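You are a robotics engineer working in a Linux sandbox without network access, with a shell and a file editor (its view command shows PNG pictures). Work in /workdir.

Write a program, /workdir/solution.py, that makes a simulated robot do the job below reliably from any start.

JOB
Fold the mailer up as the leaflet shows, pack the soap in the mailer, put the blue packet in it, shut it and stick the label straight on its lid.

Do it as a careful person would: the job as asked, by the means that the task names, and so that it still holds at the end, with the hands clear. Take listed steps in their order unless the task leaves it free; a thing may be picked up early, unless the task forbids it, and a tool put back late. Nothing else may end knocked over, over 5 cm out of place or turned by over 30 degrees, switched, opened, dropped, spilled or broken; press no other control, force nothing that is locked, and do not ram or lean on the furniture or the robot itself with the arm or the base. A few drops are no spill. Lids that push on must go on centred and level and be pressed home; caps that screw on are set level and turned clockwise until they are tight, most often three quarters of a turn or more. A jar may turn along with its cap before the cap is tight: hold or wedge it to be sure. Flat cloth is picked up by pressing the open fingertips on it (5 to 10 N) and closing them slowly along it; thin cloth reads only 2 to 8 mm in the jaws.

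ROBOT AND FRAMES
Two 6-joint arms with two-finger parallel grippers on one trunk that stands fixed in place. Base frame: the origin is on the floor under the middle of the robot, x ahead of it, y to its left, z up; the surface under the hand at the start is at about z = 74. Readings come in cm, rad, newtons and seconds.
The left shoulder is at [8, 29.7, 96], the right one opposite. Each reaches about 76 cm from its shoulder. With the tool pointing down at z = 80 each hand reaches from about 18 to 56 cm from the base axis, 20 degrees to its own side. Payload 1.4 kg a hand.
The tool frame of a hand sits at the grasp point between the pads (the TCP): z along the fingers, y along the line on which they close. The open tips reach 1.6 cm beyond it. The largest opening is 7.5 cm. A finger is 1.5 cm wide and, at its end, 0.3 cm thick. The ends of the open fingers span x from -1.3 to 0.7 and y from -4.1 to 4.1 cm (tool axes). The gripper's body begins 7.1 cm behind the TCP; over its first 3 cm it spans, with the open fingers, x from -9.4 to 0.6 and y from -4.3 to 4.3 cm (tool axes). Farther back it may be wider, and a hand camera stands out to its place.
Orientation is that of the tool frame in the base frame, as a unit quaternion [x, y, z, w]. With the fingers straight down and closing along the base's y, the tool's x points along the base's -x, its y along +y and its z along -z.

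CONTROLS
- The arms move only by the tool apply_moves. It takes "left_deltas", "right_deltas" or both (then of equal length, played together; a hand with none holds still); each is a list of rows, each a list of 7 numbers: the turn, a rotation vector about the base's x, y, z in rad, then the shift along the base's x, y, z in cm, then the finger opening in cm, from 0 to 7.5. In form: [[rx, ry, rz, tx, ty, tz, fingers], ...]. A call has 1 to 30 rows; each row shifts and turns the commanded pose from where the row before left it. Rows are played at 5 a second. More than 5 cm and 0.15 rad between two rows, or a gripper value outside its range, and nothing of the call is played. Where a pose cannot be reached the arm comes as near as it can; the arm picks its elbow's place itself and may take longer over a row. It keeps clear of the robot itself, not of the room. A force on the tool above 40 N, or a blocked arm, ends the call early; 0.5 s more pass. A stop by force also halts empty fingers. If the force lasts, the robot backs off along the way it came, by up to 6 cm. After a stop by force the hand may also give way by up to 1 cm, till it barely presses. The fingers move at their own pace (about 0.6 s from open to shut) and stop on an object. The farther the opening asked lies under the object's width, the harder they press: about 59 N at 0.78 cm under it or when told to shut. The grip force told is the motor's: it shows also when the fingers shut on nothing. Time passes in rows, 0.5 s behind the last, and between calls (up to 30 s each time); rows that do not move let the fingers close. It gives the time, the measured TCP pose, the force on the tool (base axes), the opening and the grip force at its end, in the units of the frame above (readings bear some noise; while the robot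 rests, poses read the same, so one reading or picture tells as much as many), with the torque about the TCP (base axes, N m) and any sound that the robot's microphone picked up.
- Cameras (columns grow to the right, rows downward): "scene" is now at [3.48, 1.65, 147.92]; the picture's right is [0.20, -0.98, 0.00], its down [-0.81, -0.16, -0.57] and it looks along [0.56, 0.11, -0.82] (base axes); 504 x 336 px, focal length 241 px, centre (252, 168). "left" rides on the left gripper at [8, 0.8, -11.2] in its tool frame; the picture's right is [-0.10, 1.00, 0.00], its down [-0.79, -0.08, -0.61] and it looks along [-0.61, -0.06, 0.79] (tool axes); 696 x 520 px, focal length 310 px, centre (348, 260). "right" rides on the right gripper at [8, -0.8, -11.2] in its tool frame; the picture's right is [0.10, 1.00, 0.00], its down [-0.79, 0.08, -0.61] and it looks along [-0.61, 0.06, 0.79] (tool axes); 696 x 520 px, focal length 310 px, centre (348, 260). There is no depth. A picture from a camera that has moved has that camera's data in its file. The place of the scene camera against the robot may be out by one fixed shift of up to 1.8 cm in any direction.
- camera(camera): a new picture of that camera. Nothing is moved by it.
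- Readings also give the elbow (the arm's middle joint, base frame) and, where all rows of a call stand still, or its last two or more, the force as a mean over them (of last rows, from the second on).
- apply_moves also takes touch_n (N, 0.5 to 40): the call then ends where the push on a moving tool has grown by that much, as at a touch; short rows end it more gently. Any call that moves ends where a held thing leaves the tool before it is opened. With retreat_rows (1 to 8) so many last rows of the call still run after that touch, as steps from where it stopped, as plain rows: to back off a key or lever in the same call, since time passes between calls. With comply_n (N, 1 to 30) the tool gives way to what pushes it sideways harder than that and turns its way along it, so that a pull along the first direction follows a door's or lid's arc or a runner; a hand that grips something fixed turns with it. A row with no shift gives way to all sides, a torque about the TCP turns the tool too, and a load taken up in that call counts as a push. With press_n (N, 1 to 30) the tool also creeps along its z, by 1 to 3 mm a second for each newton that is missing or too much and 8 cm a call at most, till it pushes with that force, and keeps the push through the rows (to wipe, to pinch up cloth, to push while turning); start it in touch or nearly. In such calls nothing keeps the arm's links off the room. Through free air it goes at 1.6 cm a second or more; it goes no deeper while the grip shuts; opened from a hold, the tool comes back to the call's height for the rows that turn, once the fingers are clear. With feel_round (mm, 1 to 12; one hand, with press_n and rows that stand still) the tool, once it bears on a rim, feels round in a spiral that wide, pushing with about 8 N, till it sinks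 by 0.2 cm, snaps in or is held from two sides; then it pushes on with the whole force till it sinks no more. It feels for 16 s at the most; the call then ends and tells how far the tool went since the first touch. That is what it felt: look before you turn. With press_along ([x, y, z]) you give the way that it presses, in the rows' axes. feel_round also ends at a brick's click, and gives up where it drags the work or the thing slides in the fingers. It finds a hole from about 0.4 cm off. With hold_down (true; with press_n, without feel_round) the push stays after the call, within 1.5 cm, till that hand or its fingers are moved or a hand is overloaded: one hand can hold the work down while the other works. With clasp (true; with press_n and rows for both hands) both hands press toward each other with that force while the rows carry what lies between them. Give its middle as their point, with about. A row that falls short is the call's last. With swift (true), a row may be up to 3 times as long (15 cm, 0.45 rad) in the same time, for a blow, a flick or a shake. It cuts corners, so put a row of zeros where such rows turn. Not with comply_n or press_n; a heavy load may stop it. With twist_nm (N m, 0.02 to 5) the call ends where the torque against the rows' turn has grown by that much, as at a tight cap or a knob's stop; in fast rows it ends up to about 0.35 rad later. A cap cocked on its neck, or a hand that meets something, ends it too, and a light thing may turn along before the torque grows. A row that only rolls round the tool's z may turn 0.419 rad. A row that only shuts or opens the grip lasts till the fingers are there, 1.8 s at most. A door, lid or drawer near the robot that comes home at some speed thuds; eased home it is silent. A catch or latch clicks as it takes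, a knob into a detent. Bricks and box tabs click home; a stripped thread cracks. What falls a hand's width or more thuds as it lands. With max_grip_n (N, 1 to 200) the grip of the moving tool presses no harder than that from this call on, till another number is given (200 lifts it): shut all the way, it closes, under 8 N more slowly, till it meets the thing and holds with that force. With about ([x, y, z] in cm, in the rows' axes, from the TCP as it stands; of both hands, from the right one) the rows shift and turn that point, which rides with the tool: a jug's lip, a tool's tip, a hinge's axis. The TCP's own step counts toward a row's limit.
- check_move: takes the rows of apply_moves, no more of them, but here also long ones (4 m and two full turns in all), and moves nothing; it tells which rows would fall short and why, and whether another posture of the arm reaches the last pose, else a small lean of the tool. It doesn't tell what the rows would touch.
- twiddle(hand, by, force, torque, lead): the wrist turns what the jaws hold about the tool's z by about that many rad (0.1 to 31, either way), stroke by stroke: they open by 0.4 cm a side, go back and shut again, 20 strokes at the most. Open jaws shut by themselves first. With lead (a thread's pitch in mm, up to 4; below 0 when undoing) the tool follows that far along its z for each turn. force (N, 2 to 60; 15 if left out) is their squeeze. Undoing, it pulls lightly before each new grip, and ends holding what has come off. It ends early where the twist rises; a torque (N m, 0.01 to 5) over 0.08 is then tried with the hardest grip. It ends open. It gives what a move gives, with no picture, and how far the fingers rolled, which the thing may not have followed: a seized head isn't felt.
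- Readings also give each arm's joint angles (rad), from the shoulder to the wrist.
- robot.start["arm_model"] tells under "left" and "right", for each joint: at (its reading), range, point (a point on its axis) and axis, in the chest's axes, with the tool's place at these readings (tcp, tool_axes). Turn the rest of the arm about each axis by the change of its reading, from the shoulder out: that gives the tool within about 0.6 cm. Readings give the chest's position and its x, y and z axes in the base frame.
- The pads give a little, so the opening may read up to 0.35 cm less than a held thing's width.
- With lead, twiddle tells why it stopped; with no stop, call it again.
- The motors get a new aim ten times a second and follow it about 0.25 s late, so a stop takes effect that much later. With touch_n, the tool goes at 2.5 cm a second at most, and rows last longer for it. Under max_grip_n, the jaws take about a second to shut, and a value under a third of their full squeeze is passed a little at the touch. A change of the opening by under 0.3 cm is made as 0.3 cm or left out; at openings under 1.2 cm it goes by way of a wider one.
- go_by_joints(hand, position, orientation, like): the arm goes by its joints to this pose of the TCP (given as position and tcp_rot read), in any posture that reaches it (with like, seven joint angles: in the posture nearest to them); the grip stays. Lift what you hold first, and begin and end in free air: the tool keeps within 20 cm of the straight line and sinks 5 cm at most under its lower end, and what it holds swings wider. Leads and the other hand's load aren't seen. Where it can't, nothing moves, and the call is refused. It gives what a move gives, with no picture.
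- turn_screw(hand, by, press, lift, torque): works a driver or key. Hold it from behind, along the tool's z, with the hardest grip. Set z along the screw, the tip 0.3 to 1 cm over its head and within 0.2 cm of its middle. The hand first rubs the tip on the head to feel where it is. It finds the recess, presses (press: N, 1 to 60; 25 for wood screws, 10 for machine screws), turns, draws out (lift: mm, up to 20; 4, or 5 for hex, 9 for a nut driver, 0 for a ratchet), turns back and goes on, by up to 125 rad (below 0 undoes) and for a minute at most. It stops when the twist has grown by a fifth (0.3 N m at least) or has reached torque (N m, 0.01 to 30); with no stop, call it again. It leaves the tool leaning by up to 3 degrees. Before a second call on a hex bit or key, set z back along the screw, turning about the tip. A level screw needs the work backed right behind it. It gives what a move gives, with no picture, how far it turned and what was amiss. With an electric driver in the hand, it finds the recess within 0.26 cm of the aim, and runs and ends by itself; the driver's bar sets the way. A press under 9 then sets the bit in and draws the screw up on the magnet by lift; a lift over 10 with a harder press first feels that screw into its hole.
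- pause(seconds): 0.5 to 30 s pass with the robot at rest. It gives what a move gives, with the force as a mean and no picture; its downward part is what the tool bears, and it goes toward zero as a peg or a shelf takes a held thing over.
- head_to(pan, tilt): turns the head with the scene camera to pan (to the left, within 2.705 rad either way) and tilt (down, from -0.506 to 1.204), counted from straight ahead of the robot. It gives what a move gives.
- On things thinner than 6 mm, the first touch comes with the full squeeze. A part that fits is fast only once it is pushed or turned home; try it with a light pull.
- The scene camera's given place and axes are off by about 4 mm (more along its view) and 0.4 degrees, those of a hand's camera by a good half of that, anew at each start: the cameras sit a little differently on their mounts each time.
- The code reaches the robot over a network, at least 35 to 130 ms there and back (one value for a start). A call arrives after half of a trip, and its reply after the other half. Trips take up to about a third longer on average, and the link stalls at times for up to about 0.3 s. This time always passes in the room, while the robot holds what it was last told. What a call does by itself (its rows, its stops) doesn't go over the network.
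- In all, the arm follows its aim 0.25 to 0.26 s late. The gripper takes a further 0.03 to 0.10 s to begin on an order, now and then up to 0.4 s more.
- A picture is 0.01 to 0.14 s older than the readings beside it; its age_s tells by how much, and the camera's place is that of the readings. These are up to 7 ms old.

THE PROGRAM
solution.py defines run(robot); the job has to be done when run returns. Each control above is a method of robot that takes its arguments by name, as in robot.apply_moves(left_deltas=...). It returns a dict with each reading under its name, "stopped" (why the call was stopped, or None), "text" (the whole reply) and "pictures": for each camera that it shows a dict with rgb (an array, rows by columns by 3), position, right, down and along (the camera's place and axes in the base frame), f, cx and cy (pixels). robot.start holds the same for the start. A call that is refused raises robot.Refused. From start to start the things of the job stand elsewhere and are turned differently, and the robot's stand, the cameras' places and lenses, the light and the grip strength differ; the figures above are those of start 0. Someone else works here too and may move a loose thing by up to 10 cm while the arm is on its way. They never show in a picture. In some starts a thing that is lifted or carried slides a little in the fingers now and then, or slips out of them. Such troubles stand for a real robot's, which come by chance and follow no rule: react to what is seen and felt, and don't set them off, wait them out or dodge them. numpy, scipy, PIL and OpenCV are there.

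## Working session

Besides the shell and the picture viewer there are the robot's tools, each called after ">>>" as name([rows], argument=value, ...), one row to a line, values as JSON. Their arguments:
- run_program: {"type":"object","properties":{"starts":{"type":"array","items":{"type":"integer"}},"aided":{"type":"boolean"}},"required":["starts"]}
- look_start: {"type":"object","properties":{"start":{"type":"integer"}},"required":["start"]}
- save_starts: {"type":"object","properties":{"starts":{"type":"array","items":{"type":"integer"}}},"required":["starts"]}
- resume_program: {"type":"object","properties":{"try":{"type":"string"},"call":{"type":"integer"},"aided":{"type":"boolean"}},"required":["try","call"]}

Start 0 reads:
time: 0.0
left_position: [29.86, 25.9, 98.19]
left_tcp_rot: [0.001, 1.0, 0.001, 0.0]
left_ft_force: [-0.3, -0.1, -0.4]
left_wrist_torque: [-0.02, -0.02, 0.02]
left_finger_gap: 7.51
left_grasp_force: 0.2
left_joint angles: [0.147, 0.051, 0.0, 1.766, 1.325, 1.573, 0.143]
left_elbow: [9.3, 29.5, 122.4]
right_position: [27.22, -2.17, 95.6]
right_tcp_rot: [-0.001, 1.0, 0.003, -0.001]
right_ft_force: [-0.8, -0.2, 0.5]
right_wrist_torque: [0.01, 0.01, 0.02]
right_finger_gap: 7.51
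right_grasp_force: 0.0
right_joint angles: [0.826, 0.41, 0.0, 1.424, 1.304, 1.566, 0.822]
right_elbow: [14.48, -20.78, 120.2]
chest position: [-0.01, -0.01, 96.01]
chest axes: [[1.0, 0.0, 0.0], [0.0, 1.0, 0.0], [0.0, 0.0, 1.0]]
head pan, tilt: [0.201, 0.969]
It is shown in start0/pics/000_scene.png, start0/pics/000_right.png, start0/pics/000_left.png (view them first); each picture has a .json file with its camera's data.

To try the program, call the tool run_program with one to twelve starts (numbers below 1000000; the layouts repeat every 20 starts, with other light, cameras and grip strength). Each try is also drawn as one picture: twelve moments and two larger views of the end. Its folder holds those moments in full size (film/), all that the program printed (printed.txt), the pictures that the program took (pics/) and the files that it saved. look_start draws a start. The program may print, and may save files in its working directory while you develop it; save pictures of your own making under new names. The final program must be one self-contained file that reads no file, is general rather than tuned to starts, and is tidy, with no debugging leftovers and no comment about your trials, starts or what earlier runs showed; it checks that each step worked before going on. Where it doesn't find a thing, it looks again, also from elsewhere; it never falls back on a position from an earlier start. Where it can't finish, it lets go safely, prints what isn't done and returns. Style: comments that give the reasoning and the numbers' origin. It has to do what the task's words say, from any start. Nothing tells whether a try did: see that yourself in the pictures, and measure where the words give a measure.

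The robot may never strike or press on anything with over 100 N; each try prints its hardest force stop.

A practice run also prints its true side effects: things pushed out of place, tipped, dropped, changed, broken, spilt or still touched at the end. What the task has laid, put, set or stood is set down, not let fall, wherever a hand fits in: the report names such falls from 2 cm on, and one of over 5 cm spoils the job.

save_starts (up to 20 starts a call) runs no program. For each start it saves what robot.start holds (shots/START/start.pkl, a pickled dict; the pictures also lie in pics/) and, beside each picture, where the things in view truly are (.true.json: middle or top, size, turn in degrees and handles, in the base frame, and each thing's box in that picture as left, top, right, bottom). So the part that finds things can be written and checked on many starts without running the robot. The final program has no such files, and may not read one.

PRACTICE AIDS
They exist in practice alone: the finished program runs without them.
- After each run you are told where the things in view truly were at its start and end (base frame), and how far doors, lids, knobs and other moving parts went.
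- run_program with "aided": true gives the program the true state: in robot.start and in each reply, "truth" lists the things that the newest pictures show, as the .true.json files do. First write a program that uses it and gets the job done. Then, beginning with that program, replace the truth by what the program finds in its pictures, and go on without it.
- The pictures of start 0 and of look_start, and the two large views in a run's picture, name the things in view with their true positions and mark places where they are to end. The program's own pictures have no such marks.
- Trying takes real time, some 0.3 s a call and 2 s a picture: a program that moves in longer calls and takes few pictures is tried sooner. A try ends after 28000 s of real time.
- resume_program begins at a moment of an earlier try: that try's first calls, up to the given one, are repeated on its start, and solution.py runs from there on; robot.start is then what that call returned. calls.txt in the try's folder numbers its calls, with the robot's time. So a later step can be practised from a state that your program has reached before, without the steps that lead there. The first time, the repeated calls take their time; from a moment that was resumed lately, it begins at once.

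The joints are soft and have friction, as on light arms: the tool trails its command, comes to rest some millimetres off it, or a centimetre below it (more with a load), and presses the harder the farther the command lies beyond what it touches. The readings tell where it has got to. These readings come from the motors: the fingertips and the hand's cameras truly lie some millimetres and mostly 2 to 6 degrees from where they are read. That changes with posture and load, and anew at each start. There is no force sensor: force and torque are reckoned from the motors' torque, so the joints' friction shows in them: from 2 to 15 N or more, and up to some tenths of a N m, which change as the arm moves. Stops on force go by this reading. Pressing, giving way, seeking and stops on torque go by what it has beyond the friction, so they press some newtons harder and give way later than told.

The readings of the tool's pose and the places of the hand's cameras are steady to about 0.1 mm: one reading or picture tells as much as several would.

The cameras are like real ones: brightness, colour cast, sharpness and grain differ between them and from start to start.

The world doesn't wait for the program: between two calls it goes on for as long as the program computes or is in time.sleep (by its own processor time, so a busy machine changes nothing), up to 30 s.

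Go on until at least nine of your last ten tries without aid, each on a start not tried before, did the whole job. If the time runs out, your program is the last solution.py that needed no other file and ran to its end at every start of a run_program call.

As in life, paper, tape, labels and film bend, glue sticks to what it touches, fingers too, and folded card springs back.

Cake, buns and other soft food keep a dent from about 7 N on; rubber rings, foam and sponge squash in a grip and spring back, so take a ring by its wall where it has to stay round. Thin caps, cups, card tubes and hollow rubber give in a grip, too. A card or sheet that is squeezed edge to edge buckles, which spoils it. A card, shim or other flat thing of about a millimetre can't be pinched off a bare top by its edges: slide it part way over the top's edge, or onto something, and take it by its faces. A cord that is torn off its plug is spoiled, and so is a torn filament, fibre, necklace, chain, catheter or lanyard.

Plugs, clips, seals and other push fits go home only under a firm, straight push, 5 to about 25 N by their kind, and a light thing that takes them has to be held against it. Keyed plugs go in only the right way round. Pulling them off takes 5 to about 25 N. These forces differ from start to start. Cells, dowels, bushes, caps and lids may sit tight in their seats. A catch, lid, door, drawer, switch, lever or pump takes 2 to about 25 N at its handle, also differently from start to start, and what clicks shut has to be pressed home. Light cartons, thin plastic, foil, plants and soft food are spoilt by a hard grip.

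```bash
cd /workdir && ls -laR . | head -50 && cat start0/pics/*.json
```

```text
.:
total 16
drwxr-xr-x  4 agent agent 4096 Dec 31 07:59 .
drwxr-xr-x 22 root  root  4096 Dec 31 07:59 ..
drwxr-xr-x  2 agent agent 4096 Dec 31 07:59 pics
drwxr-xr-x  3 agent agent 4096 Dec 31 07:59 start0

./pics:
total 8
drwxr-xr-x 2 agent agent 4096 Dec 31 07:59 .
drwxr-xr-x 4 agent agent 4096 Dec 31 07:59 ..

./start0:
total 12
drwxr-xr-x 3 agent agent 4096 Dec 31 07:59 .
drwxr-xr-x 4 agent agent 4096 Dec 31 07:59 ..
drwxr-xr-x 2 agent agent 4096 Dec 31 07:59 pics

./start0/pics:
total 1072
drwxr-xr-x 2 agent agent   4096 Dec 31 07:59 .
drwxr-xr-x 3 agent agent   4096 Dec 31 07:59 ..
-rw-r--r-- 1 agent agent    196 Jan  1  1970 000_left.json
-rw-r--r-- 1 agent agent 404127 Jan  1  1970 000_left.png
-rw-r--r-- 1 agent agent    195 Jan  1  1970 000_right.json
-rw-r--r-- 1 agent agent 419091 Jan  1  1970 000_right.png
-rw-r--r-- 1 agent agent    192 Jan  1  1970 000_scene.json
-rw-r--r-- 1 agent agent 248990 Jan  1  1970 000_scene.png
{"position": [21.91, 26.64, 109.36], "right": [0.1001, 0.995, 0.0021], "down": [0.7866, -0.0804, 0.6122], "along": [0.6093, -0.0596, -0.7907], "f": 310.5, "cx": 348.0, "cy": 260.0, "age_s": 0.103}{"position": [19.25, -3.02, 106.81], "right": [-0.0992, 0.995, 0.0057], "down": [0.7873, 0.0749, 0.6121], "along": [0.6086, 0.0652, -0.7908], "f": 310.5, "cx": 348.0, "cy": 260.0, "age_s": 0.102}{"position": [3.48, 1.65, 147.92], "right": [0.1994, -0.9799, 0.0], "down": [-0.8075, -0.1643, -0.5666], "along": [0.5552, 0.113, -0.824], "f": 241.1, "cx": 252.0, "cy": 168.0, "age_s": 0.112}
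```

View /workdir/start0/pics/000_scene.png

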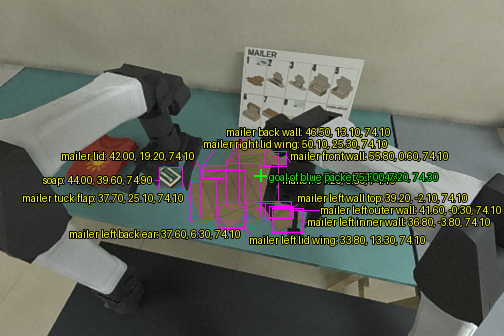

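View /workdir/start0/pics/000_right.png

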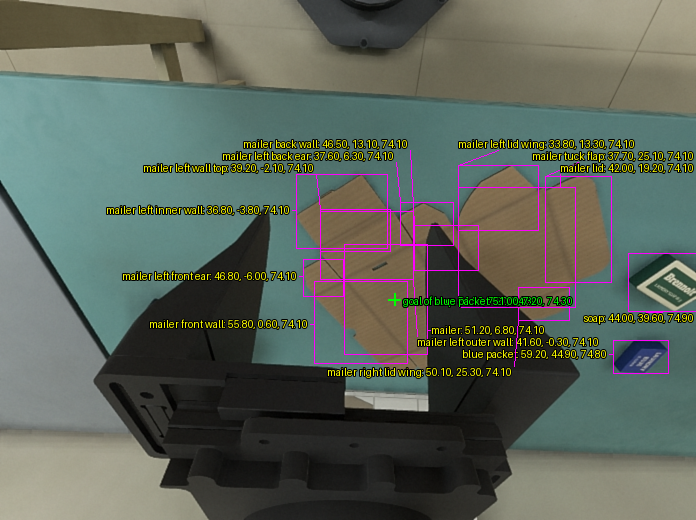

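View /workdir/start0/pics/000_left.png

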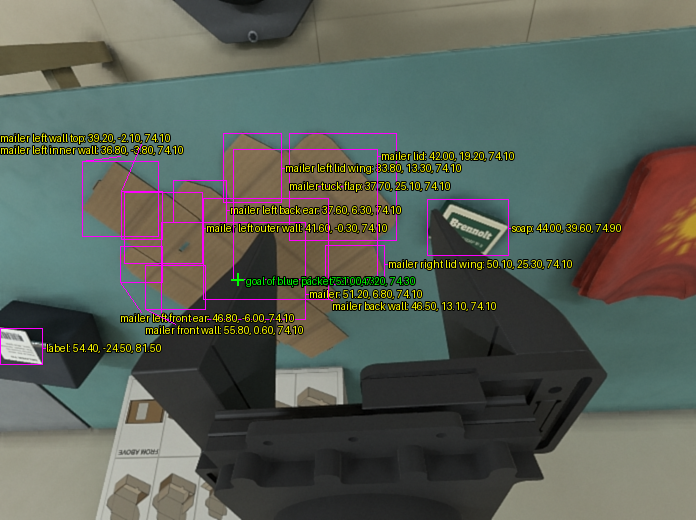

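>>> save_starts(starts=[0,1,2,3,4,5,6,7,8,9,10,11,12,13,14,15,16,17,18,19])

```text
shots/0: start.pkl, pics/000_scene.true.json, pics/000_right.true.json, pics/000_left.true.json
shots/1: start.pkl, pics/000_scene.true.json, pics/000_right.true.json, pics/000_left.true.json
shots/2: start.pkl, pics/000_scene.true.json, pics/000_right.true.json, pics/000_left.true.json
shots/3: start.pkl, pics/000_scene.true.json, pics/000_right.true.json, pics/000_left.true.json
shots/4: start.pkl, pics/000_scene.true.json, pics/000_right.true.json, pics/000_left.true.json
shots/5: start.pkl, pics/000_scene.true.json, pics/000_right.true.json, pics/000_left.true.json
shots/6: start.pkl, pics/000_scene.true.json, pics/000_right.true.json, pics/000_left.true.json
shots/7: start.pkl, pics/000_scene.true.json, pics/000_right.true.json, pics/000_left.true.json
shots/8: start.pkl, pics/000_scene.true.json, pics/000_right.true.json, pics/000_left.true.json
shots/9: start.pkl, pics/000_scene.true.json, pics/000_right.true.json, pics/000_left.true.json
shots/10: start.pkl, pics/000_scene.true.json, pics/000_right.true.json, pics/000_left.true.json
shots/11: start.pkl, pics/000_scene.true.json, pics/000_right.true.json, pics/000_left.true.json
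shots/12: start.pkl, pics/000_scene.true.json, pics/000_right.true.json, pics/000_left.true.json
shots/13: start.pkl, pics/000_scene.true.json, pics/000_right.true.json, pics/000_left.true.json
shots/14: start.pkl, pics/000_scene.true.json, pics/000_right.true.json, pics/000_left.true.json
shots/15: start.pkl, pics/000_scene.true.json, pics/000_right.true.json, pics/000_left.true.json
shots/16: start.pkl, pics/000_scene.true.json, pics/000_right.true.json, pics/000_left.true.json
shots/17: start.pkl, pics/000_scene.true.json, pics/000_right.true.json, pics/000_left.true.json
shots/18: start.pkl, pics/000_scene.true.json, pics/000_right.true.json, pics/000_left.true.json
shots/19: start.pkl, pics/000_scene.true.json, pics/000_right.true.json, pics/000_left.true.json
```

```bash
cd /workdir && ls -R shots | head -40; nproc; free -g; python3 -c "import sys,cv2,scipy,numpy;print(sys.version,cv2.__version__,scipy.__version__,numpy.__version__)"; pip list 2>/dev/null
```

```text
shots:
0
1
10
11
12
13
14
15
16
17
18
19
2
3
4
5
6
7
8
9

shots/0:
pics
start.pkl

shots/0/pics:
000_left.json
000_left.png
000_left.true.json
000_right.json
000_right.png
000_right.true.json
000_scene.json
000_scene.png
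000_scene.true.json

shots/1:
pics
start.pkl
2
               total        used        free      shared  buff/cache   available
Mem:               3           0           3           0           0           3
Swap:              0           0           0
3.13.15 (main, Aug  5 2026, 12:25:43) [GCC 15.3.0] 4.12.0 1.16.1 2.3.5
```

```bash
cd /workdir && cat shots/0/pics/000_scene.true.json; echo; cat shots/0/pics/000_left.true.json; echo; python3 -c "
import pickle
d=pickle.load(open('shots/0/start.pkl','rb'))
for k,v in d.items():
    if k!='pictures': print(k,':',v)
print(d['pictures']['scene'].keys())
"; which gcc g++ cc; python3 -c "import matplotlib"; python3 -c "import mujoco"
```

```text
{"time_s": 0.0, "things": [{"name": "mailer", "centre": [51.2, 6.8, 74.1], "size": [18.6, 10.3, 0.3], "yaw": 37.0, "tilt": 0, "foot_top_z": [74.0, 74.3], "box": [239, 153, 278, 203]}, {"name": "soap", "centre": [44.0, 39.6, 74.9], "size": [8.5, 5.2, 1.9], "yaw": 64.0, "tilt": 0, "foot_top_z": [74.0, 75.9], "box": [159, 167, 182, 189]}, {"name": "mailer inside", "top": [51.0, 7.2, 74.3], "size": [14.2, 7.6], "yaw": 37.0}, {"name": "blue packet", "centre": [59.2, 44.9, 74.8], "size": [6.0, 4.2, 1.7], "yaw": 0.0, "tilt": 0, "foot_top_z": [74.0, 75.7]}, {"name": "label", "centre": [54.4, -24.5, 81.5], "size": [5.0, 7.5, 0.0], "yaw": -110.0, "tilt": 0, "foot_top_z": [81.5, 81.6]}, {"name": "mailer left inner wall", "centre": [36.8, -3.8, 74.1], "handles": [[35.4, -4.9, 74.1]], "moves": "turns", "axis": [-0.6, 0.8, 0.0], "pivot": [38.9, -2.3, 74.1], "now": -0.0, "shut_open": [90.0, 0.0], "box": [272, 208, 303, 232]}, {"name": "mailer left wall top", "centre": [39.2, -2.1, 74.1], "moves": "turns", "axis": [-0.6, 0.8, 0.0], "pivot": [39.5, -1.9, 74.1], "now": -0.0, "shut_open": [90.0, 0.0],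 "box": [269, 206, 293, 218]}, {"name": "mailer tuck flap", "centre": [37.7, 25.1, 74.1], "handles": [[36.8, 26.3, 74.1]], "moves": "turns", "axis": [0.8, 0.6, 0.0], "pivot": [39.0, 23.2, 74.1], "now": -0.0, "shut_open": [90.0, 0.0], "box": [190, 181, 216, 221]}, {"name": "mailer left back ear", "centre": [37.6, 6.3, 74.1], "handles": [[36.5, 5.0, 74.1]], "moves": "turns", "axis": [-0.6, 0.8, 0.0], "pivot": [39.3, 7.8, 74.1], "now": 0.0, "shut_open": [90.0, 0.0], "box": [247, 203, 265, 219]}, {"name": "mailer left outer wall", "centre": [41.6, -0.3, 74.1], "moves": "turns", "axis": [-0.6, 0.8, 0.0], "pivot": [43.7, 1.3, 74.1], "now": -0.0, "shut_open": [90.0, 0.0], "box": [261, 201, 291, 217]}, {"name": "mailer left lid wing", "centre": [33.8, 13.3, 74.1], "handles": [[31.8, 13.1, 74.1]], "moves": "turns", "axis": [-0.6, 0.8, 0.0], "pivot": [35.5, 14.2, 74.1], "now": 0.0, "shut_open": [90.0, 0.0], "box": [219, 207, 245, 228]}, {"name": "mailer lid", "centre": [42.0, 19.2, 74.1], "moves": "turns", "axis": [0.8, 0.6, 0.0], "pivot": [45.0, 15.2, 74.1], "now": -0.0, "shut_open": [90.0, 0.0], "box": [201, 170, 245, 219]}, {"name": "mailer left front ear", "centre": [46.8, -6.0, 74.1], "handles": [[45.2, -6.7, 74.1]], "moves": "turns", "axis": [-0.6, 0.8, 0.0], "pivot": [48.7, -4.8, 74.1], "now": -0.0, "shut_open": [90.0, 0.0]}, {"name": "mailer right lid wing", "centre": [50.1, 25.3, 74.1], "handles": [[50.8, 27.2, 74.1]], "moves": "turns", "axis": [0.6, -0.8, 0.0], "pivot": [48.7, 24.0, 74.1], "now": 0.0, "shut_open": [90.0, 0.0], "box": [203, 165, 226, 178]}, {"name": "mailer back wall", "centre": [46.5, 13.1, 74.1], "moves": "turns", "axis": [0.8, 0.6, 0.0], "pivot": [48.1, 11.0, 74.1], "now": -0.0, "shut_open": [90.0, 0.0], "box": [226, 163, 260, 209]}, {"name": "mailer front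 wall", "centre": [55.8, 0.6, 74.1], "moves": "turns", "axis": [-0.8, -0.6, 0.0], "pivot": [54.3, 2.7, 74.1], "now": 0.0, "shut_open": [90.0, 0.0], "box": [264, 151, 286, 166]}]}
{"time_s": 0.0, "things": [{"name": "mailer", "centre": [51.2, 6.8, 74.1], "size": [18.6, 10.3, 0.3], "yaw": 37.0, "tilt": 0, "foot_top_z": [74.0, 74.3], "box": [161, 222, 305, 319]}, {"name": "soap", "centre": [44.0, 39.6, 74.9], "size": [8.5, 5.2, 1.9], "yaw": 64.0, "tilt": 0, "foot_top_z": [74.0, 75.9], "box": [427, 199, 508, 255]}, {"name": "mailer inside", "top": [51.0, 7.2, 74.3], "size": [14.2, 7.6], "yaw": 37.0}, {"name": "blue packet", "centre": [59.2, 44.9, 74.8], "size": [6.0, 4.2, 1.7], "yaw": 0.0, "tilt": 0, "foot_top_z": [74.0, 75.7]}, {"name": "label", "centre": [54.4, -24.5, 81.5], "size": [5.0, 7.5, 0.0], "yaw": -110.0, "tilt": 0, "foot_top_z": [81.5, 81.6], "box": [0, 328, 42, 364]}, {"name": "mailer left inner wall", "centre": [36.8, -3.8, 74.1], "handles": [[35.4, -4.9, 74.1]], "moves": "turns", "axis": [-0.6, 0.8, 0.0], "pivot": [38.9, -2.3, 74.1], "now": -0.0, "shut_open": [90.0, 0.0], "box": [82, 161, 158, 236]}, {"name": "mailer left wall top", "centre": [39.2, -2.1, 74.1], "moves": "turns", "axis": [-0.6, 0.8, 0.0], "pivot": [39.5, -1.9, 74.1], "now": -0.0, "shut_open": [90.0, 0.0], "box": [121, 191, 162, 239]}, {"name": "mailer tuck flap", "centre": [37.7, 25.1, 74.1], "handles": [[36.8, 26.3, 74.1]], "moves": "turns", "axis": [0.8, 0.6, 0.0], "pivot": [39.0, 23.2, 74.1], "now": -0.0, "shut_open": [90.0, 0.0], "box": [289, 133, 396, 240]}, {"name": "mailer left back ear", "centre": [37.6, 6.3, 74.1], "handles": [[36.5, 5.0, 74.1]], "moves": "turns", "axis": [-0.6, 0.8, 0.0], "pivot": [39.3, 7.8, 74.1], "now": 0.0, "shut_open": [90.0, 0.0], "box": [173, 180, 226, 222]},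 {"name": "mailer left outer wall", "centre": [41.6, -0.3, 74.1], "moves": "turns", "axis": [-0.6, 0.8, 0.0], "pivot": [43.7, 1.3, 74.1], "now": -0.0, "shut_open": [90.0, 0.0], "box": [124, 192, 202, 263]}, {"name": "mailer left lid wing", "centre": [33.8, 13.3, 74.1], "handles": [[31.8, 13.1, 74.1]], "moves": "turns", "axis": [-0.6, 0.8, 0.0], "pivot": [35.5, 14.2, 74.1], "now": 0.0, "shut_open": [90.0, 0.0], "box": [223, 133, 281, 202]}, {"name": "mailer lid", "centre": [42.0, 19.2, 74.1], "moves": "turns", "axis": [0.8, 0.6, 0.0], "pivot": [45.0, 15.2, 74.1], "now": -0.0, "shut_open": [90.0, 0.0], "box": [233, 149, 377, 279]}, {"name": "mailer left front ear", "centre": [46.8, -6.0, 74.1], "handles": [[45.2, -6.7, 74.1]], "moves": "turns", "axis": [-0.6, 0.8, 0.0], "pivot": [48.7, -4.8, 74.1], "now": -0.0, "shut_open": [90.0, 0.0], "box": [120, 246, 162, 282]}, {"name": "mailer right lid wing", "centre": [50.1, 25.3, 74.1], "handles": [[50.8, 27.2, 74.1]], "moves": "turns", "axis": [0.6, -0.8, 0.0], "pivot": [48.7, 24.0, 74.1], "now": 0.0, "shut_open": [90.0, 0.0], "box": [325, 245, 384, 284]}, {"name": "mailer back wall", "centre": [46.5, 13.1, 74.1], "moves": "turns", "axis": [0.8, 0.6, 0.0], "pivot": [48.1, 11.0, 74.1], "now": -0.0, "shut_open": [90.0, 0.0], "box": [203, 198, 328, 299]}, {"name": "mailer front wall", "centre": [55.8, 0.6, 74.1], "moves": "turns", "axis": [-0.8, -0.6, 0.0], "pivot": [54.3, 2.7, 74.1], "now": 0.0, "shut_open": [90.0, 0.0], "box": [145, 265, 205, 309]}]}
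stopped : None
text : time: 0.0
left_position: [29.86, 25.9, 98.19]
left_tcp_rot: [0.001, 1.0, 0.001, 0.0]
left_ft_force: [-0.3, -0.1, -0.4]
left_wrist_torque: [-0.02, -0.02, 0.02]
left_finger_gap: 7.51
left_grasp_force: 0.2
left_joint angles: [0.147, 0.051, 0.0, 1.766, 1.325, 1.573, 0.143]
left_elbow: [9.3, 29.5, 122.4]
right_position: [27.22, -2.17, 95.6]
right_tcp_rot: [-0.001, 1.0, 0.003, -0.001]
right_ft_force: [-0.8, -0.2, 0.5]
right_wrist_torque: [0.01, 0.01, 0.02]
right_finger_gap: 7.51
right_grasp_force: 0.0
right_joint angles: [0.826, 0.41, 0.0, 1.424, 1.304, 1.566, 0.822]
right_elbow: [14.48, -20.78, 120.2]
chest position: [-0.01, -0.01, 96.01]
chest axes: [[1.0, 0.0, 0.0], [0.0, 1.0, 0.0], [0.0, 0.0, 1.0]]
head pan, tilt: [0.201, 0.969]
time : 0.0
left_position : [29.86, 25.9, 98.19]
left_tcp_rot : [0.001, 1.0, 0.001, 0.0]
left_ft_force : [-0.3, -0.1, -0.4]
left_wrist_torque : [-0.02, -0.02, 0.02]
left_finger_gap : 7.51
left_grasp_force : 0.2
left_joint angles : [0.147, 0.051, 0.0, 1.766, 1.325, 1.573, 0.143]
left_elbow : [9.3, 29.5, 122.4]
right_position : [27.22, -2.17, 95.6]
right_tcp_rot : [-0.001, 1.0, 0.003, -0.001]
right_ft_force : [-0.8, -0.2, 0.5]
right_wrist_torque : [0.01, 0.01, 0.02]
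right_finger_gap : 7.51
right_grasp_force : 0.0
right_joint angles : [0.826, 0.41, 0.0, 1.424, 1.304, 1.566, 0.822]
right_elbow : [14.48, -20.78, 120.2]
chest position : [-0.01, -0.01, 96.01]
chest axes : [[1.0, 0.0, 0.0], [0.0, 1.0, 0.0], [0.0, 0.0, 1.0]]
head pan, tilt : [0.201, 0.969]
arm_model : {'left': {'at': [0.14591, 0.05079, 0.0, 1.7654, 1.32558, 1.57307, 0.14347], 'range': [[-2.58309, 3.01942], [-1.53589, 2.05949], [0.0, 0.0], [0.03491, 3.05433], [-1.53589, 1.53589], [0.03491, 3.10669], [-2.05949, 2.05949]], 'point': [[6.0, 30.0, -4.09], [7.98, 29.71, 0.0], [7.98, 29.71, 0.0], [9.31, 29.51, 26.37], [34.26, 25.84, 26.23], [38.17, 25.27, 18.83], [34.26, 25.85, 15.3]], 'axis': [[0.0, 0.0, -1.0], [0.1455, 0.9894, 0.0], [0.0, 0.0, 0.0], [0.1455, 0.9894, 0.0], [0.1455, 0.9894, 0.0], [0.9894, -0.1455, -0.0002], [-0.0001, -0.0024, 1.0]], 'slides': [False, False, False, False, False, False, False], 'tcp': [29.86, 25.9, 2.2], 'tool_axes': [[-1.0, 0.0025, -0.0001], [0.0025, 1.0, 0.0024], [0.0001, 0.0024, -1.0]]}, 'right': {'at': [0.82467, 0.41068, 0.0, 1.42332, 1.30411, 1.56626, 0.82292], 'range': [[-2.58309, 3.01942], [-1.53589, 2.05949], [0.0, 0.0], [0.03491, 3.05433], [-1.53589, 1.53589], [0.03491, 3.10669], [-2.05949, 2.05949]], 'point': [[6.0, -30.0, -4.09], [7.36, -28.53, 0.0], [7.36, -28.53, 0.0], [14.51, -20.79, 24.21], [31.63, -2.27, 23.63], [34.33, 0.65, 16.24], [31.64, -2.24, 12.7]], 'axis': [[0.0, 0.0, 1.0], [-0.7343, 0.6788, 0.0], [0.0, 0.0, 0.0], [-0.7343, 0.6788, 0.0], [-0.7343, 0.6788, 0.0], [-0.6788, -0.7343, -0.0036], [-0.001, 0.0058, -1.0]], 'slides': [False, False, False, False, False, False, False], 'tcp': [27.23, -2.17, -0.4], 'tool_axes': [[-1.0, -0.0018, 0.001], [-0.0018, 1.0, 0.0058], [-0.001, 0.0058, -1.0]]}}
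dict_keys(['position', 'right', 'down', 'along', 'f', 'cx', 'cy', 'age_s', 'rgb'])which: no gcc in (/usr/local/sbin:/usr/local/bin:/usr/sbin:/usr/bin:/sbin:/bin)
which: no g++ in (/usr/local/sbin:/usr/local/bin:/usr/sbin:/usr/bin:/sbin:/bin)
which: no cc in (/usr/local/sbin:/usr/local/bin:/usr/sbin:/usr/bin:/sbin:/bin)
Traceback (most recent call last):
  File "<string>", line 1, in <module>
    import matplotlib
ModuleNotFoundError: No module named 'matplotlib'
```

```bash
cd /workdir && mkdir -p v && python3 -c "
from PIL import Image
for p in range(2):
    W=Image.new('RGB',(504*3,336*4))
    for i in range(10):
        im=Image.open(f'shots/{i+10*p}/pics/000_scene.png')
        W.paste(im,(504*(i%3),336*(i//3)))
    W.save(f'v/scenes{p}.png')
"
```

```text
(no output)
```

View /workdir/v/scenes0.png

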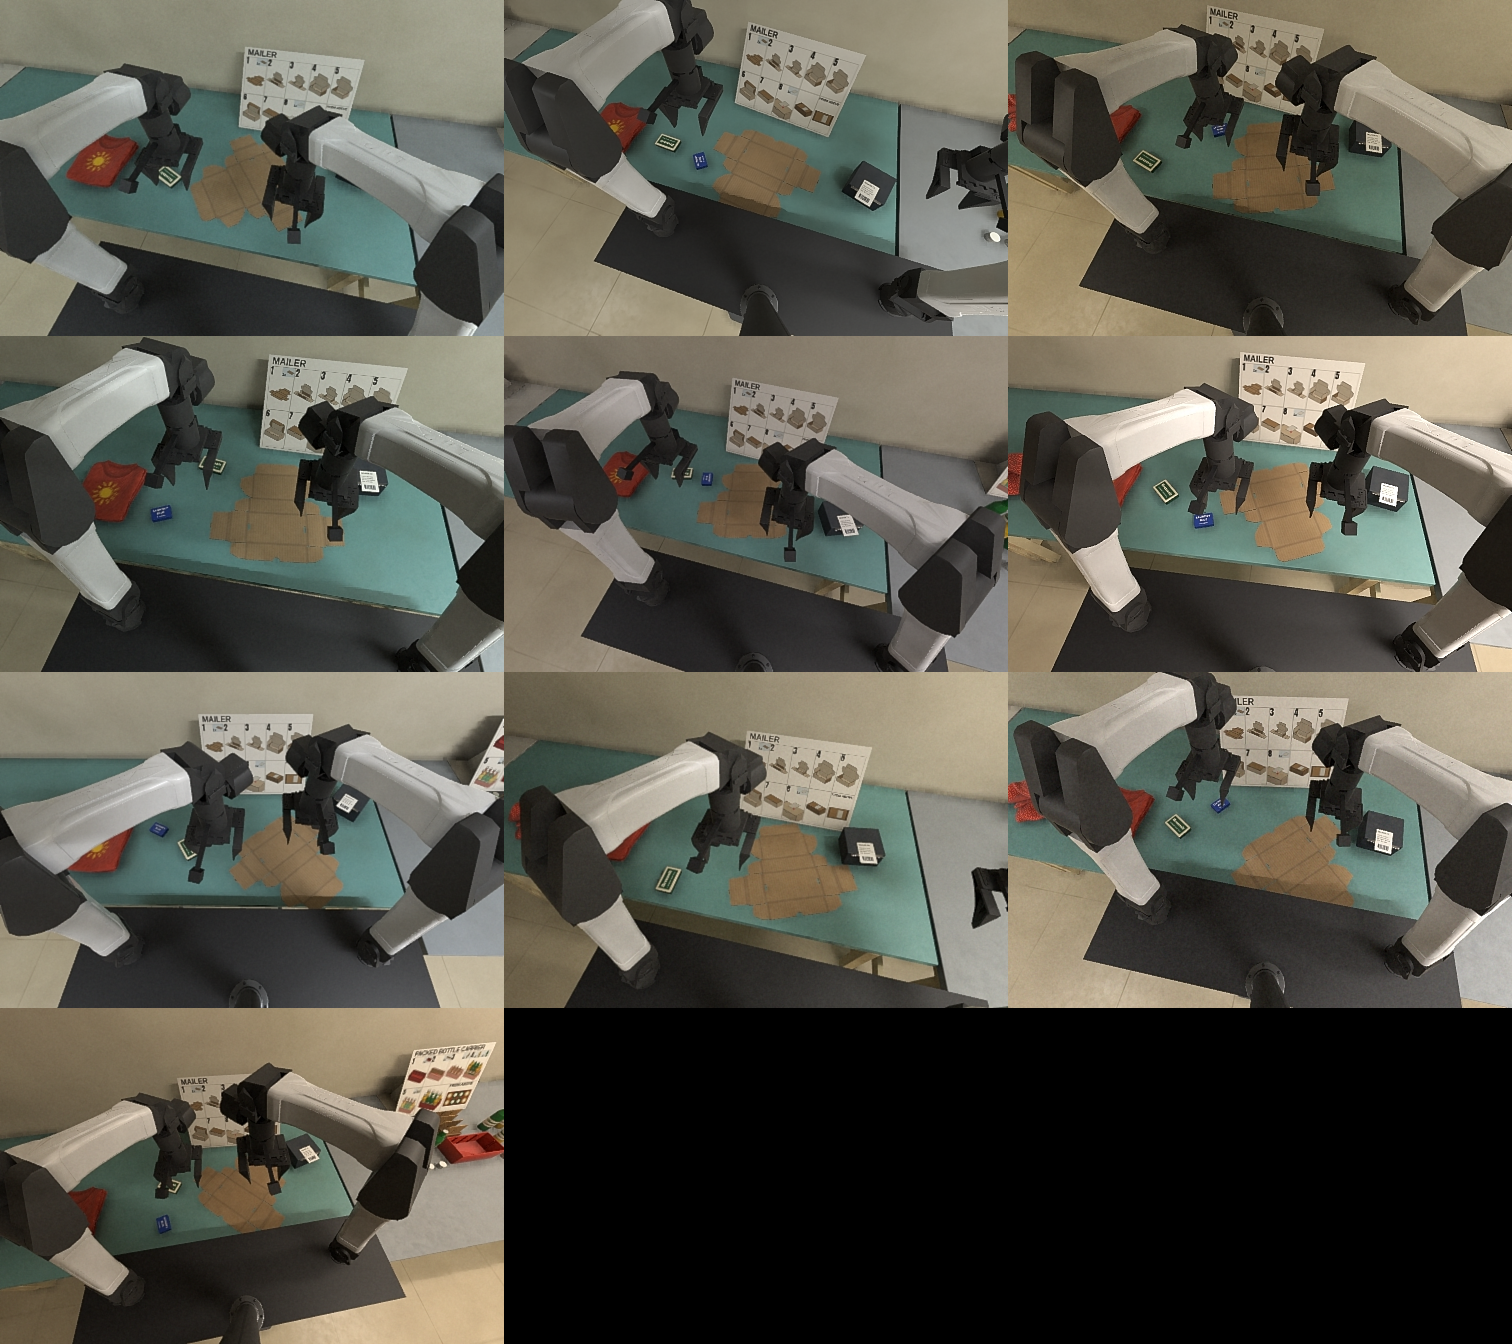

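View /workdir/v/scenes1.png

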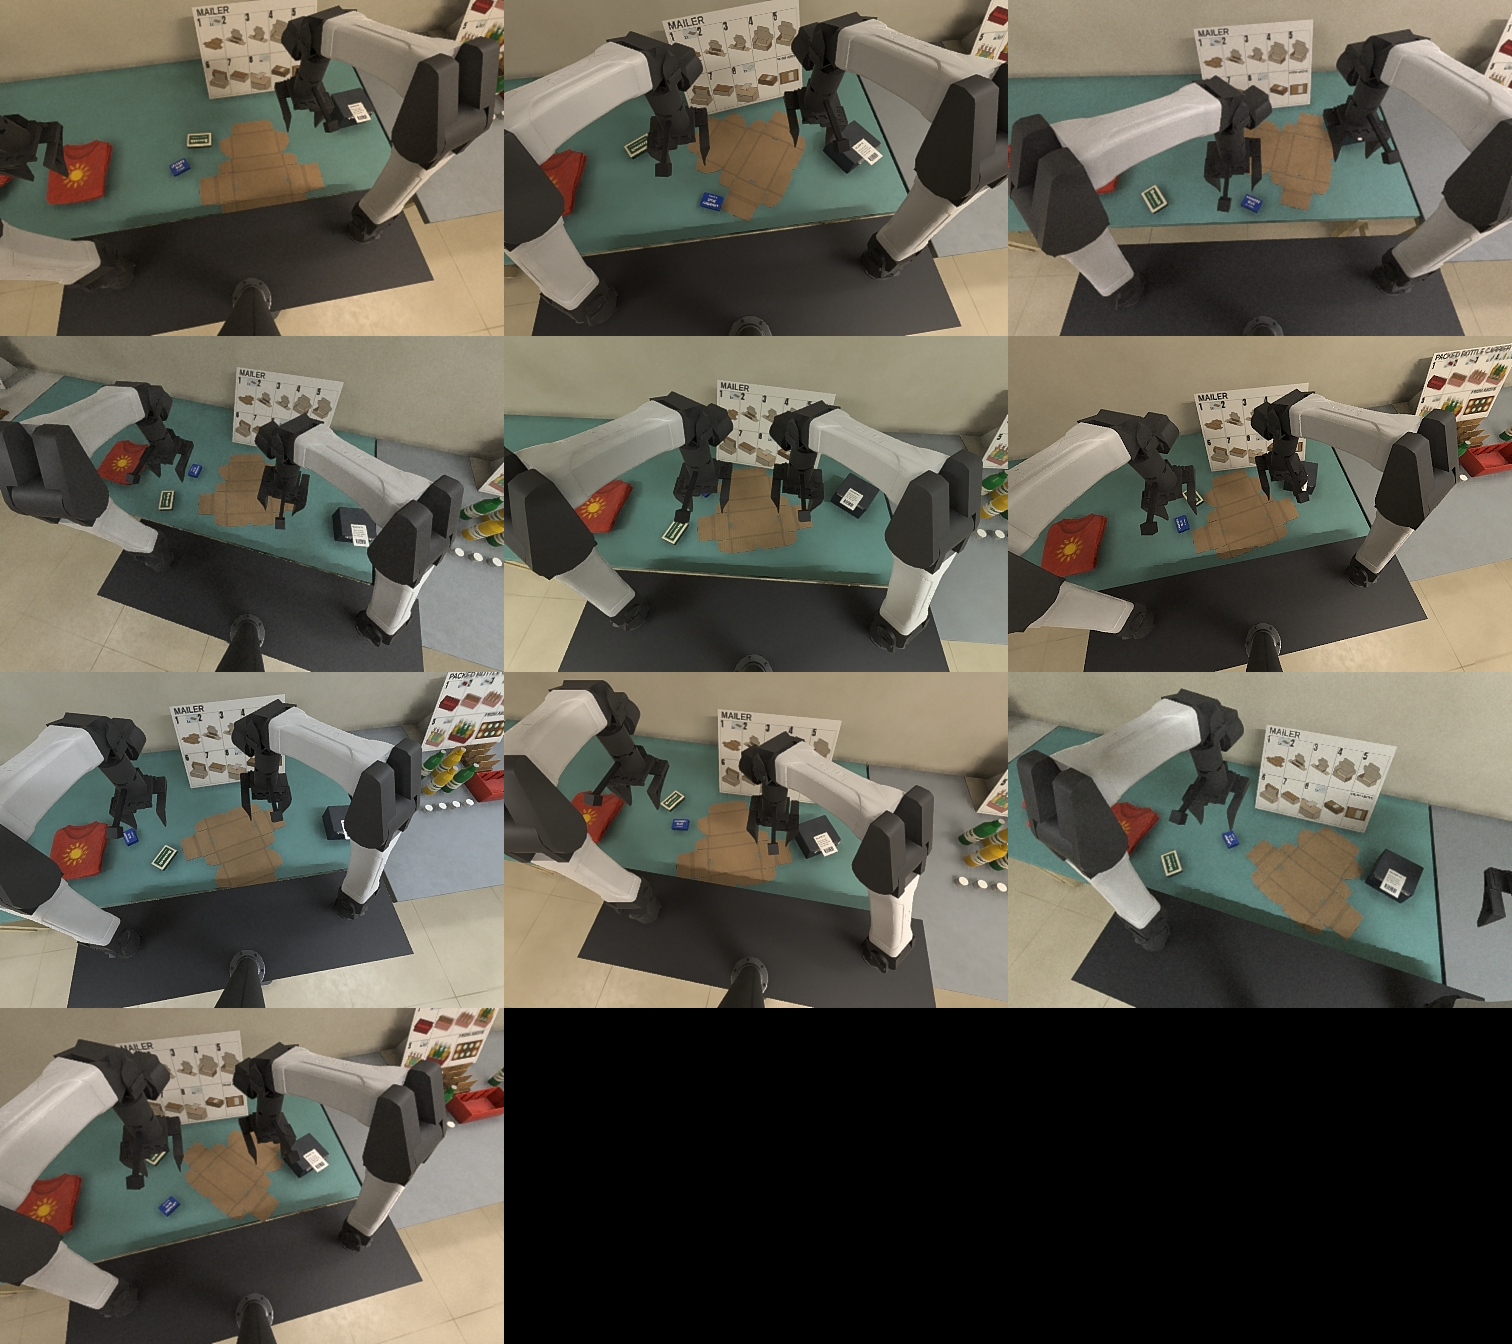

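```bash
cd /workdir && cat > tab.py <<'E'
import json,glob
for s in range(20):
    T={}
    for f in glob.glob(f'shots/{s}/pics/*.true.json'):
        for t in json.load(open(f))['things']: T[t['name']]=t
    o=f'{s:2d} '
    for n in ['mailer','soap','blue packet','label']:
        t=T.get(n)
        o+= f"{n[:4]} {t['centre']} {t['size']} {t['yaw']} | " if t else f'{n} - | '
    print(o)
    print('     ',[k for k in T if not k.startswith('mailer') and k not in('soap','blue packet','label')], T.get('mailer inside',{}).get('size'))
E
python3 tab.py
```

```text
 0 mail [51.2, 6.8, 74.1] [18.6, 10.3, 0.3] 37.0 | soap [44.0, 39.6, 74.9] [8.5, 5.2, 1.9] 64.0 | blue [59.2, 44.9, 74.8] [6.0, 4.2, 1.7] 0.0 | labe [54.4, -24.5, 81.5] [5.0, 7.5, 0.0] -110.0 | 
      [] [14.2, 7.6]
 1 mail [39.9, 10.6, 74.1] [18.6, 10.3, 0.3] 81.0 | soap [35.4, 48.7, 74.9] [8.5, 5.2, 1.9] 86.0 | blue [31.9, 33.8, 74.8] [6.0, 4.2, 1.7] 36.0 | labe [34.0, -24.0, 81.5] [5.0, 7.5, 0.0] -110.0 | 
      ['label feeder', 'bottle cap'] [14.2, 7.6]
 2 mail [33.8, 5.0, 74.1] [18.6, 10.3, 0.3] -72.0 | soap [31.0, 49.6, 74.9] [8.5, 5.2, 1.9] 72.0 | blue [49.9, 28.8, 74.8] [6.0, 4.2, 1.7] -59.0 | labe [52.2, -25.3, 81.5] [5.0, 7.5, 0.0] -88.0 | 
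      [] [14.2, 7.6]
 3 mail [37.1, 0.1, 74.1] [18.6, 10.3, 0.3] -84.0 | soap [57.1, 25.3, 74.9] [8.5, 5.2, 1.9] -99.0 | blue [35.8, 36.7, 74.8] [6.0, 4.2, 1.7] -66.0 | labe [54.3, -26.1, 81.5] [5.0, 7.5, 0.0] -86.0 | 
      [] [14.2, 7.6]
 4 mail [41.8, 13.7, 74.1] [18.6, 10.3, 0.3] -76.0 | soap [52.6, 47.2, 74.9] [8.5, 5.2, 1.9] 104.0 | blue [52.7, 35.8, 74.8] [6.0, 4.2, 1.7] -166.0 | labe [41.8, -21.0, 81.5] [5.0, 7.5, 0.0] -69.0 | 
      ['label feeder'] [14.2, 7.6]
 5 mail [51.5, 0.7, 74.1] [18.6, 10.3, 0.3] 112.0 | soap [45.6, 39.4, 74.9] [8.5, 5.2, 1.9] -132.0 | blue [36.3, 23.8, 74.8] [6.0, 4.2, 1.7] -73.0 | labe [49.3, -33.8, 81.5] [5.0, 7.5, 0.0] -103.0 | 
      [] [14.2, 7.6]
 6 mail [41.2, -10.7, 74.1] [18.6, 10.3, 0.3] 129.0 | soap [40.1, 23.2, 74.9] [8.5, 5.2, 1.9] -146.0 | blue [48.3, 36.2, 74.8] [6.0, 4.2, 1.7] -116.0 | labe [56.8, -36.5, 81.5] [5.0, 7.5, 0.0] -128.0 | 
      [] [14.2, 7.6]
 7 mail [39.9, -0.3, 74.2] [18.6, 10.3, 0.3] -70.0 | soap [32.6, 39.2, 74.9] [8.5, 5.2, 1.9] -1.0 | blue [68.9, 31.7, 74.8] [6.0, 4.2, 1.7] -19.0 | labe [52.2, -21.8, 81.5] [5.0, 7.5, 0.0] -82.0 | 
      ['bottle cap'] [14.2, 7.6]
 8 mail [33.2, -1.6, 74.1] [18.6, 10.3, 0.3] 135.0 | soap [35.6, 38.7, 74.9] [8.5, 5.2, 1.9] -123.0 | blue [47.4, 26.3, 74.8] [6.0, 4.2, 1.7] -37.0 | labe [39.8, -30.1, 81.5] [5.0, 7.5, 0.0] -97.0 | 
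      [] [14.2, 7.6]
 9 mail [33.5, -1.5, 74.1] [18.6, 10.3, 0.3] -135.0 | soap [43.5, 25.7, 74.9] [8.5, 5.2, 1.9] -119.0 | blue [27.2, 27.4, 74.8] [6.0, 4.2, 1.7] -166.0 | labe [45.2, -34.3, 81.5] [5.0, 7.5, 0.0] -74.0 | 
      [] [14.2, 7.6]
10 mail [27.3, -8.6, 74.1] [18.6, 10.3, 0.3] -91.0 | soap [46.9, 10.6, 74.9] [8.5, 5.2, 1.9] 84.0 | blue [37.5, 18.0, 74.8] [6.0, 4.2, 1.7] -68.0 | labe [44.8, -46.1, 81.5] [5.0, 7.5, 0.0] -84.0 | 
      ['folded red t-shirt'] [14.2, 7.6]
11 mail [41.8, -10.1, 74.1] [18.6, 10.3, 0.3] -33.0 | soap [51.7, 29.8, 74.9] [8.5, 5.2, 1.9] 121.0 | blue [29.4, 7.4, 74.8] [6.0, 4.2, 1.7] 67.0 | labe [36.6, -40.2, 81.5] [5.0, 7.5, 0.0] -60.0 | 
      ['label feeder'] [14.2, 7.6]
12 mail [48.4, -17.4, 74.1] [18.6, 10.3, 0.3] -16.0 | soap [32.8, 33.6, 74.9] [8.5, 5.2, 1.9] -144.0 | blue [30.4, 2.0, 74.8] [6.0, 4.2, 1.7] -117.0 | labe [53.7, -37.1, 81.5] [5.0, 7.5, 0.0] -79.0 | 
      [] [14.2, 7.6]
13 mail [37.9, 12.6, 74.1] [18.6, 10.3, 0.3] -71.0 | soap [28.6, 44.7, 74.9] [8.5, 5.2, 1.9] -161.0 | blue [45.7, 39.8, 74.8] [6.0, 4.2, 1.7] -179.0 | labe [32.6, -28.8, 81.5] [5.0, 7.5, 0.0] -79.0 | 
      [] [14.2, 7.6]
14 mail [38.5, 2.7, 74.1] [18.6, 10.3, 0.3] -78.0 | soap [32.8, 30.0, 74.9] [8.5, 5.2, 1.9] 158.0 | blue [51.0, 23.3, 74.8] [6.0, 4.2, 1.7] 52.0 | labe [46.1, -30.4, 81.5] [5.0, 7.5, 0.0] -126.0 | 
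      [] [14.2, 7.6]
15 mail [32.3, -1.2, 74.1] [18.6, 10.3, 0.3] -81.0 | soap [47.5, 18.2, 74.9] [8.5, 5.2, 1.9] -152.0 | blue [36.8, 23.0, 74.8] [6.0, 4.2, 1.7] 12.0 | labe [42.2, -24.4, 81.5] [5.0, 7.5, 0.0] -114.0 | 
      [] [14.2, 7.6]
16 mail [40.5, -1.2, 74.1] [18.6, 10.3, 0.3] 103.0 | soap [33.6, 25.2, 74.9] [8.5, 5.2, 1.9] 144.0 | blue [44.2, 38.6, 74.8] [6.0, 4.2, 1.7] 23.0 | labe [31.6, -42.2, 81.5] [5.0, 7.5, 0.0] -96.0 | 
      [] [14.2, 7.6]
17 mail [29.0, 12.3, 74.1] [18.6, 10.3, 0.3] -71.0 | soap [48.9, 42.1, 74.9] [8.5, 5.2, 1.9] -27.0 | blue [38.9, 35.6, 74.8] [6.0, 4.2, 1.7] -82.0 | labe [36.7, -18.0, 81.5] [5.0, 7.5, 0.0] -58.0 | 
      ['label feeder'] [14.2, 7.6]
18 mail [35.2, -0.6, 74.1] [18.6, 10.3, 0.3] -115.0 | soap [28.8, 42.2, 74.9] [8.5, 5.2, 1.9] 43.0 | blue [44.0, 27.0, 74.8] [6.0, 4.2, 1.7] 45.0 | labe [40.4, -26.1, 81.5] [5.0, 7.5, 0.0] -108.0 | 
      ['label feeder', 'bottle cap'] [14.2, 7.6]
19 mail [37.3, -0.4, 74.1] [18.6, 10.3, 0.3] -142.0 | soap [53.5, 24.1, 74.9] [8.5, 5.2, 1.9] 136.0 | blue [31.6, 21.1, 74.8] [6.0, 4.2, 1.7] 125.0 | labe [33.5, -31.4, 81.5] [5.0, 7.5, 0.0] -70.0 | 
      ['label feeder'] [14.2, 7.6]
```

>>> look_start(start=1)

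```text
time: 0.0
left_position: [27.87, 28.16, 102.77]
left_tcp_rot: [0.001, 1.0, 0.001, 0.004]
left_ft_force: [0.4, -0.6, 0.4]
left_wrist_torque: [0.02, -0.01, -0.02]
left_finger_gap: 7.49
left_grasp_force: 0.0
left_joint angles: [0.072, -0.024, 0.0, 1.658, 1.501, 1.573, 0.07]
left_elbow: [7.3, 29.91, 122.39]
right_position: [30.71, -37.48, 95.3]
right_tcp_rot: [0.002, 1.0, -0.005, -0.002]
right_ft_force: [-0.2, -0.2, -0.5]
right_wrist_torque: [-0.02, 0.0, 0.0]
right_finger_gap: 7.49
right_grasp_force: 0.1
right_joint angles: [-0.246, 0.115, 0.0, 1.812, 1.216, 1.58, -0.244]
right_elbow: [10.9, -31.17, 122.22]
chest position: [-0.0, -0.0, 96.0]
chest axes: [[1.0, 0.0, 0.0], [0.0, 1.0, 0.0], [0.0, 0.0, 1.0]]
head pan, tilt: [0.307, 1.112]
pictures: runs/002_start1/pics/000_scene.png, runs/002_start1/pics/000_right.png, runs/002_start1/pics/000_left.png
```

```bash
cd /workdir && mkdir -p dev && cat > dev/base0.py <<'E'
import numpy as np, json, pickle, os
from scipy.spatial.transform import Rotation as Rot
DOWN=np.diag([-1.,1,-1])
def Rz(d): return Rot.from_euler('z',d,degrees=True).as_matrix()
def Ry(d): return Rot.from_euler('y',d,degrees=True).as_matrix()
def Rx(d): return Rot.from_euler('x',d,degrees=True).as_matrix()
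class B:
    def __init__(s,robot):
        s.r=robot; s.last=robot.start
        s.p={h:np.array(s.last[h+'_position'],float) for h in('left','right')}
        s.R={h:Rot.from_quat(s.last[h+'_tcp_rot']).as_matrix() for h in('left','right')}
        s.g={h:min(7.5,max(0,s.last[h+'_finger_gap'])) for h in('left','right')}
    def go(s,h,p=None,R=None,g=None,step=4,**kw):
        p=s.p[h] if p is None else np.array(p,float); R=s.R[h] if R is None else R; g=s.g[h] if g is None else g
        rv=Rot.from_matrix(R@s.R[h].T).as_rotvec(); d=p-s.p[h]
        n=int(max(1,np.ceil(np.linalg.norm(d)/step),np.ceil(np.linalg.norm(rv)/0.14)))
        rows=[[*map(float,rv/n),*map(float,d/n),float(g)]]*n
        for i in range(0,n,30):
            s.last=s.r.apply_moves(**{h+'_deltas':rows[i:i+30]},**kw)
        s.p[h]=p;s.R[h]=R;s.g[h]=g
        print(h,'cmd',np.round(p,2),'got',s.last[h+'_position'],s.last[h+'_ft_force'],s.last[h+'_joint angles'],s.last['stopped'])
        return s.last
E
cat dev/base0.py > solution.py; cat >> solution.py <<'E'
def run(robot):
    print(os.getcwd(), [a for a in dir(robot) if not a.startswith('_')])
    b=B(robot)
    r=b.go('left',[55,12,100],Ry(-50)@DOWN)
    print(r['text']); print(r.keys(), r['pictures'].keys())
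    r=robot.camera(camera='left'); print(r['text']); print(r.keys())
    b.go('left',[65,16,97],Ry(-55)@DOWN)
    robot.camera(camera='left')
    b.go('left',[65,4,97],Ry(-55)@DOWN)
    robot.camera(camera='left')
    b.go('left',[45,10,100],Ry(20)@DOWN)
    r=robot.camera(camera='left')
    print(r.get('truth'))
    b.go('left',[30,45,100],DOWN)
    r=robot.camera(camera='scene')
    print(r.get('truth'))
    b.go('right',[28,-23,92],DOWN)
    r=robot.camera(camera='right')
    print(r.get('truth'))
E
```

```text
(no output)
```

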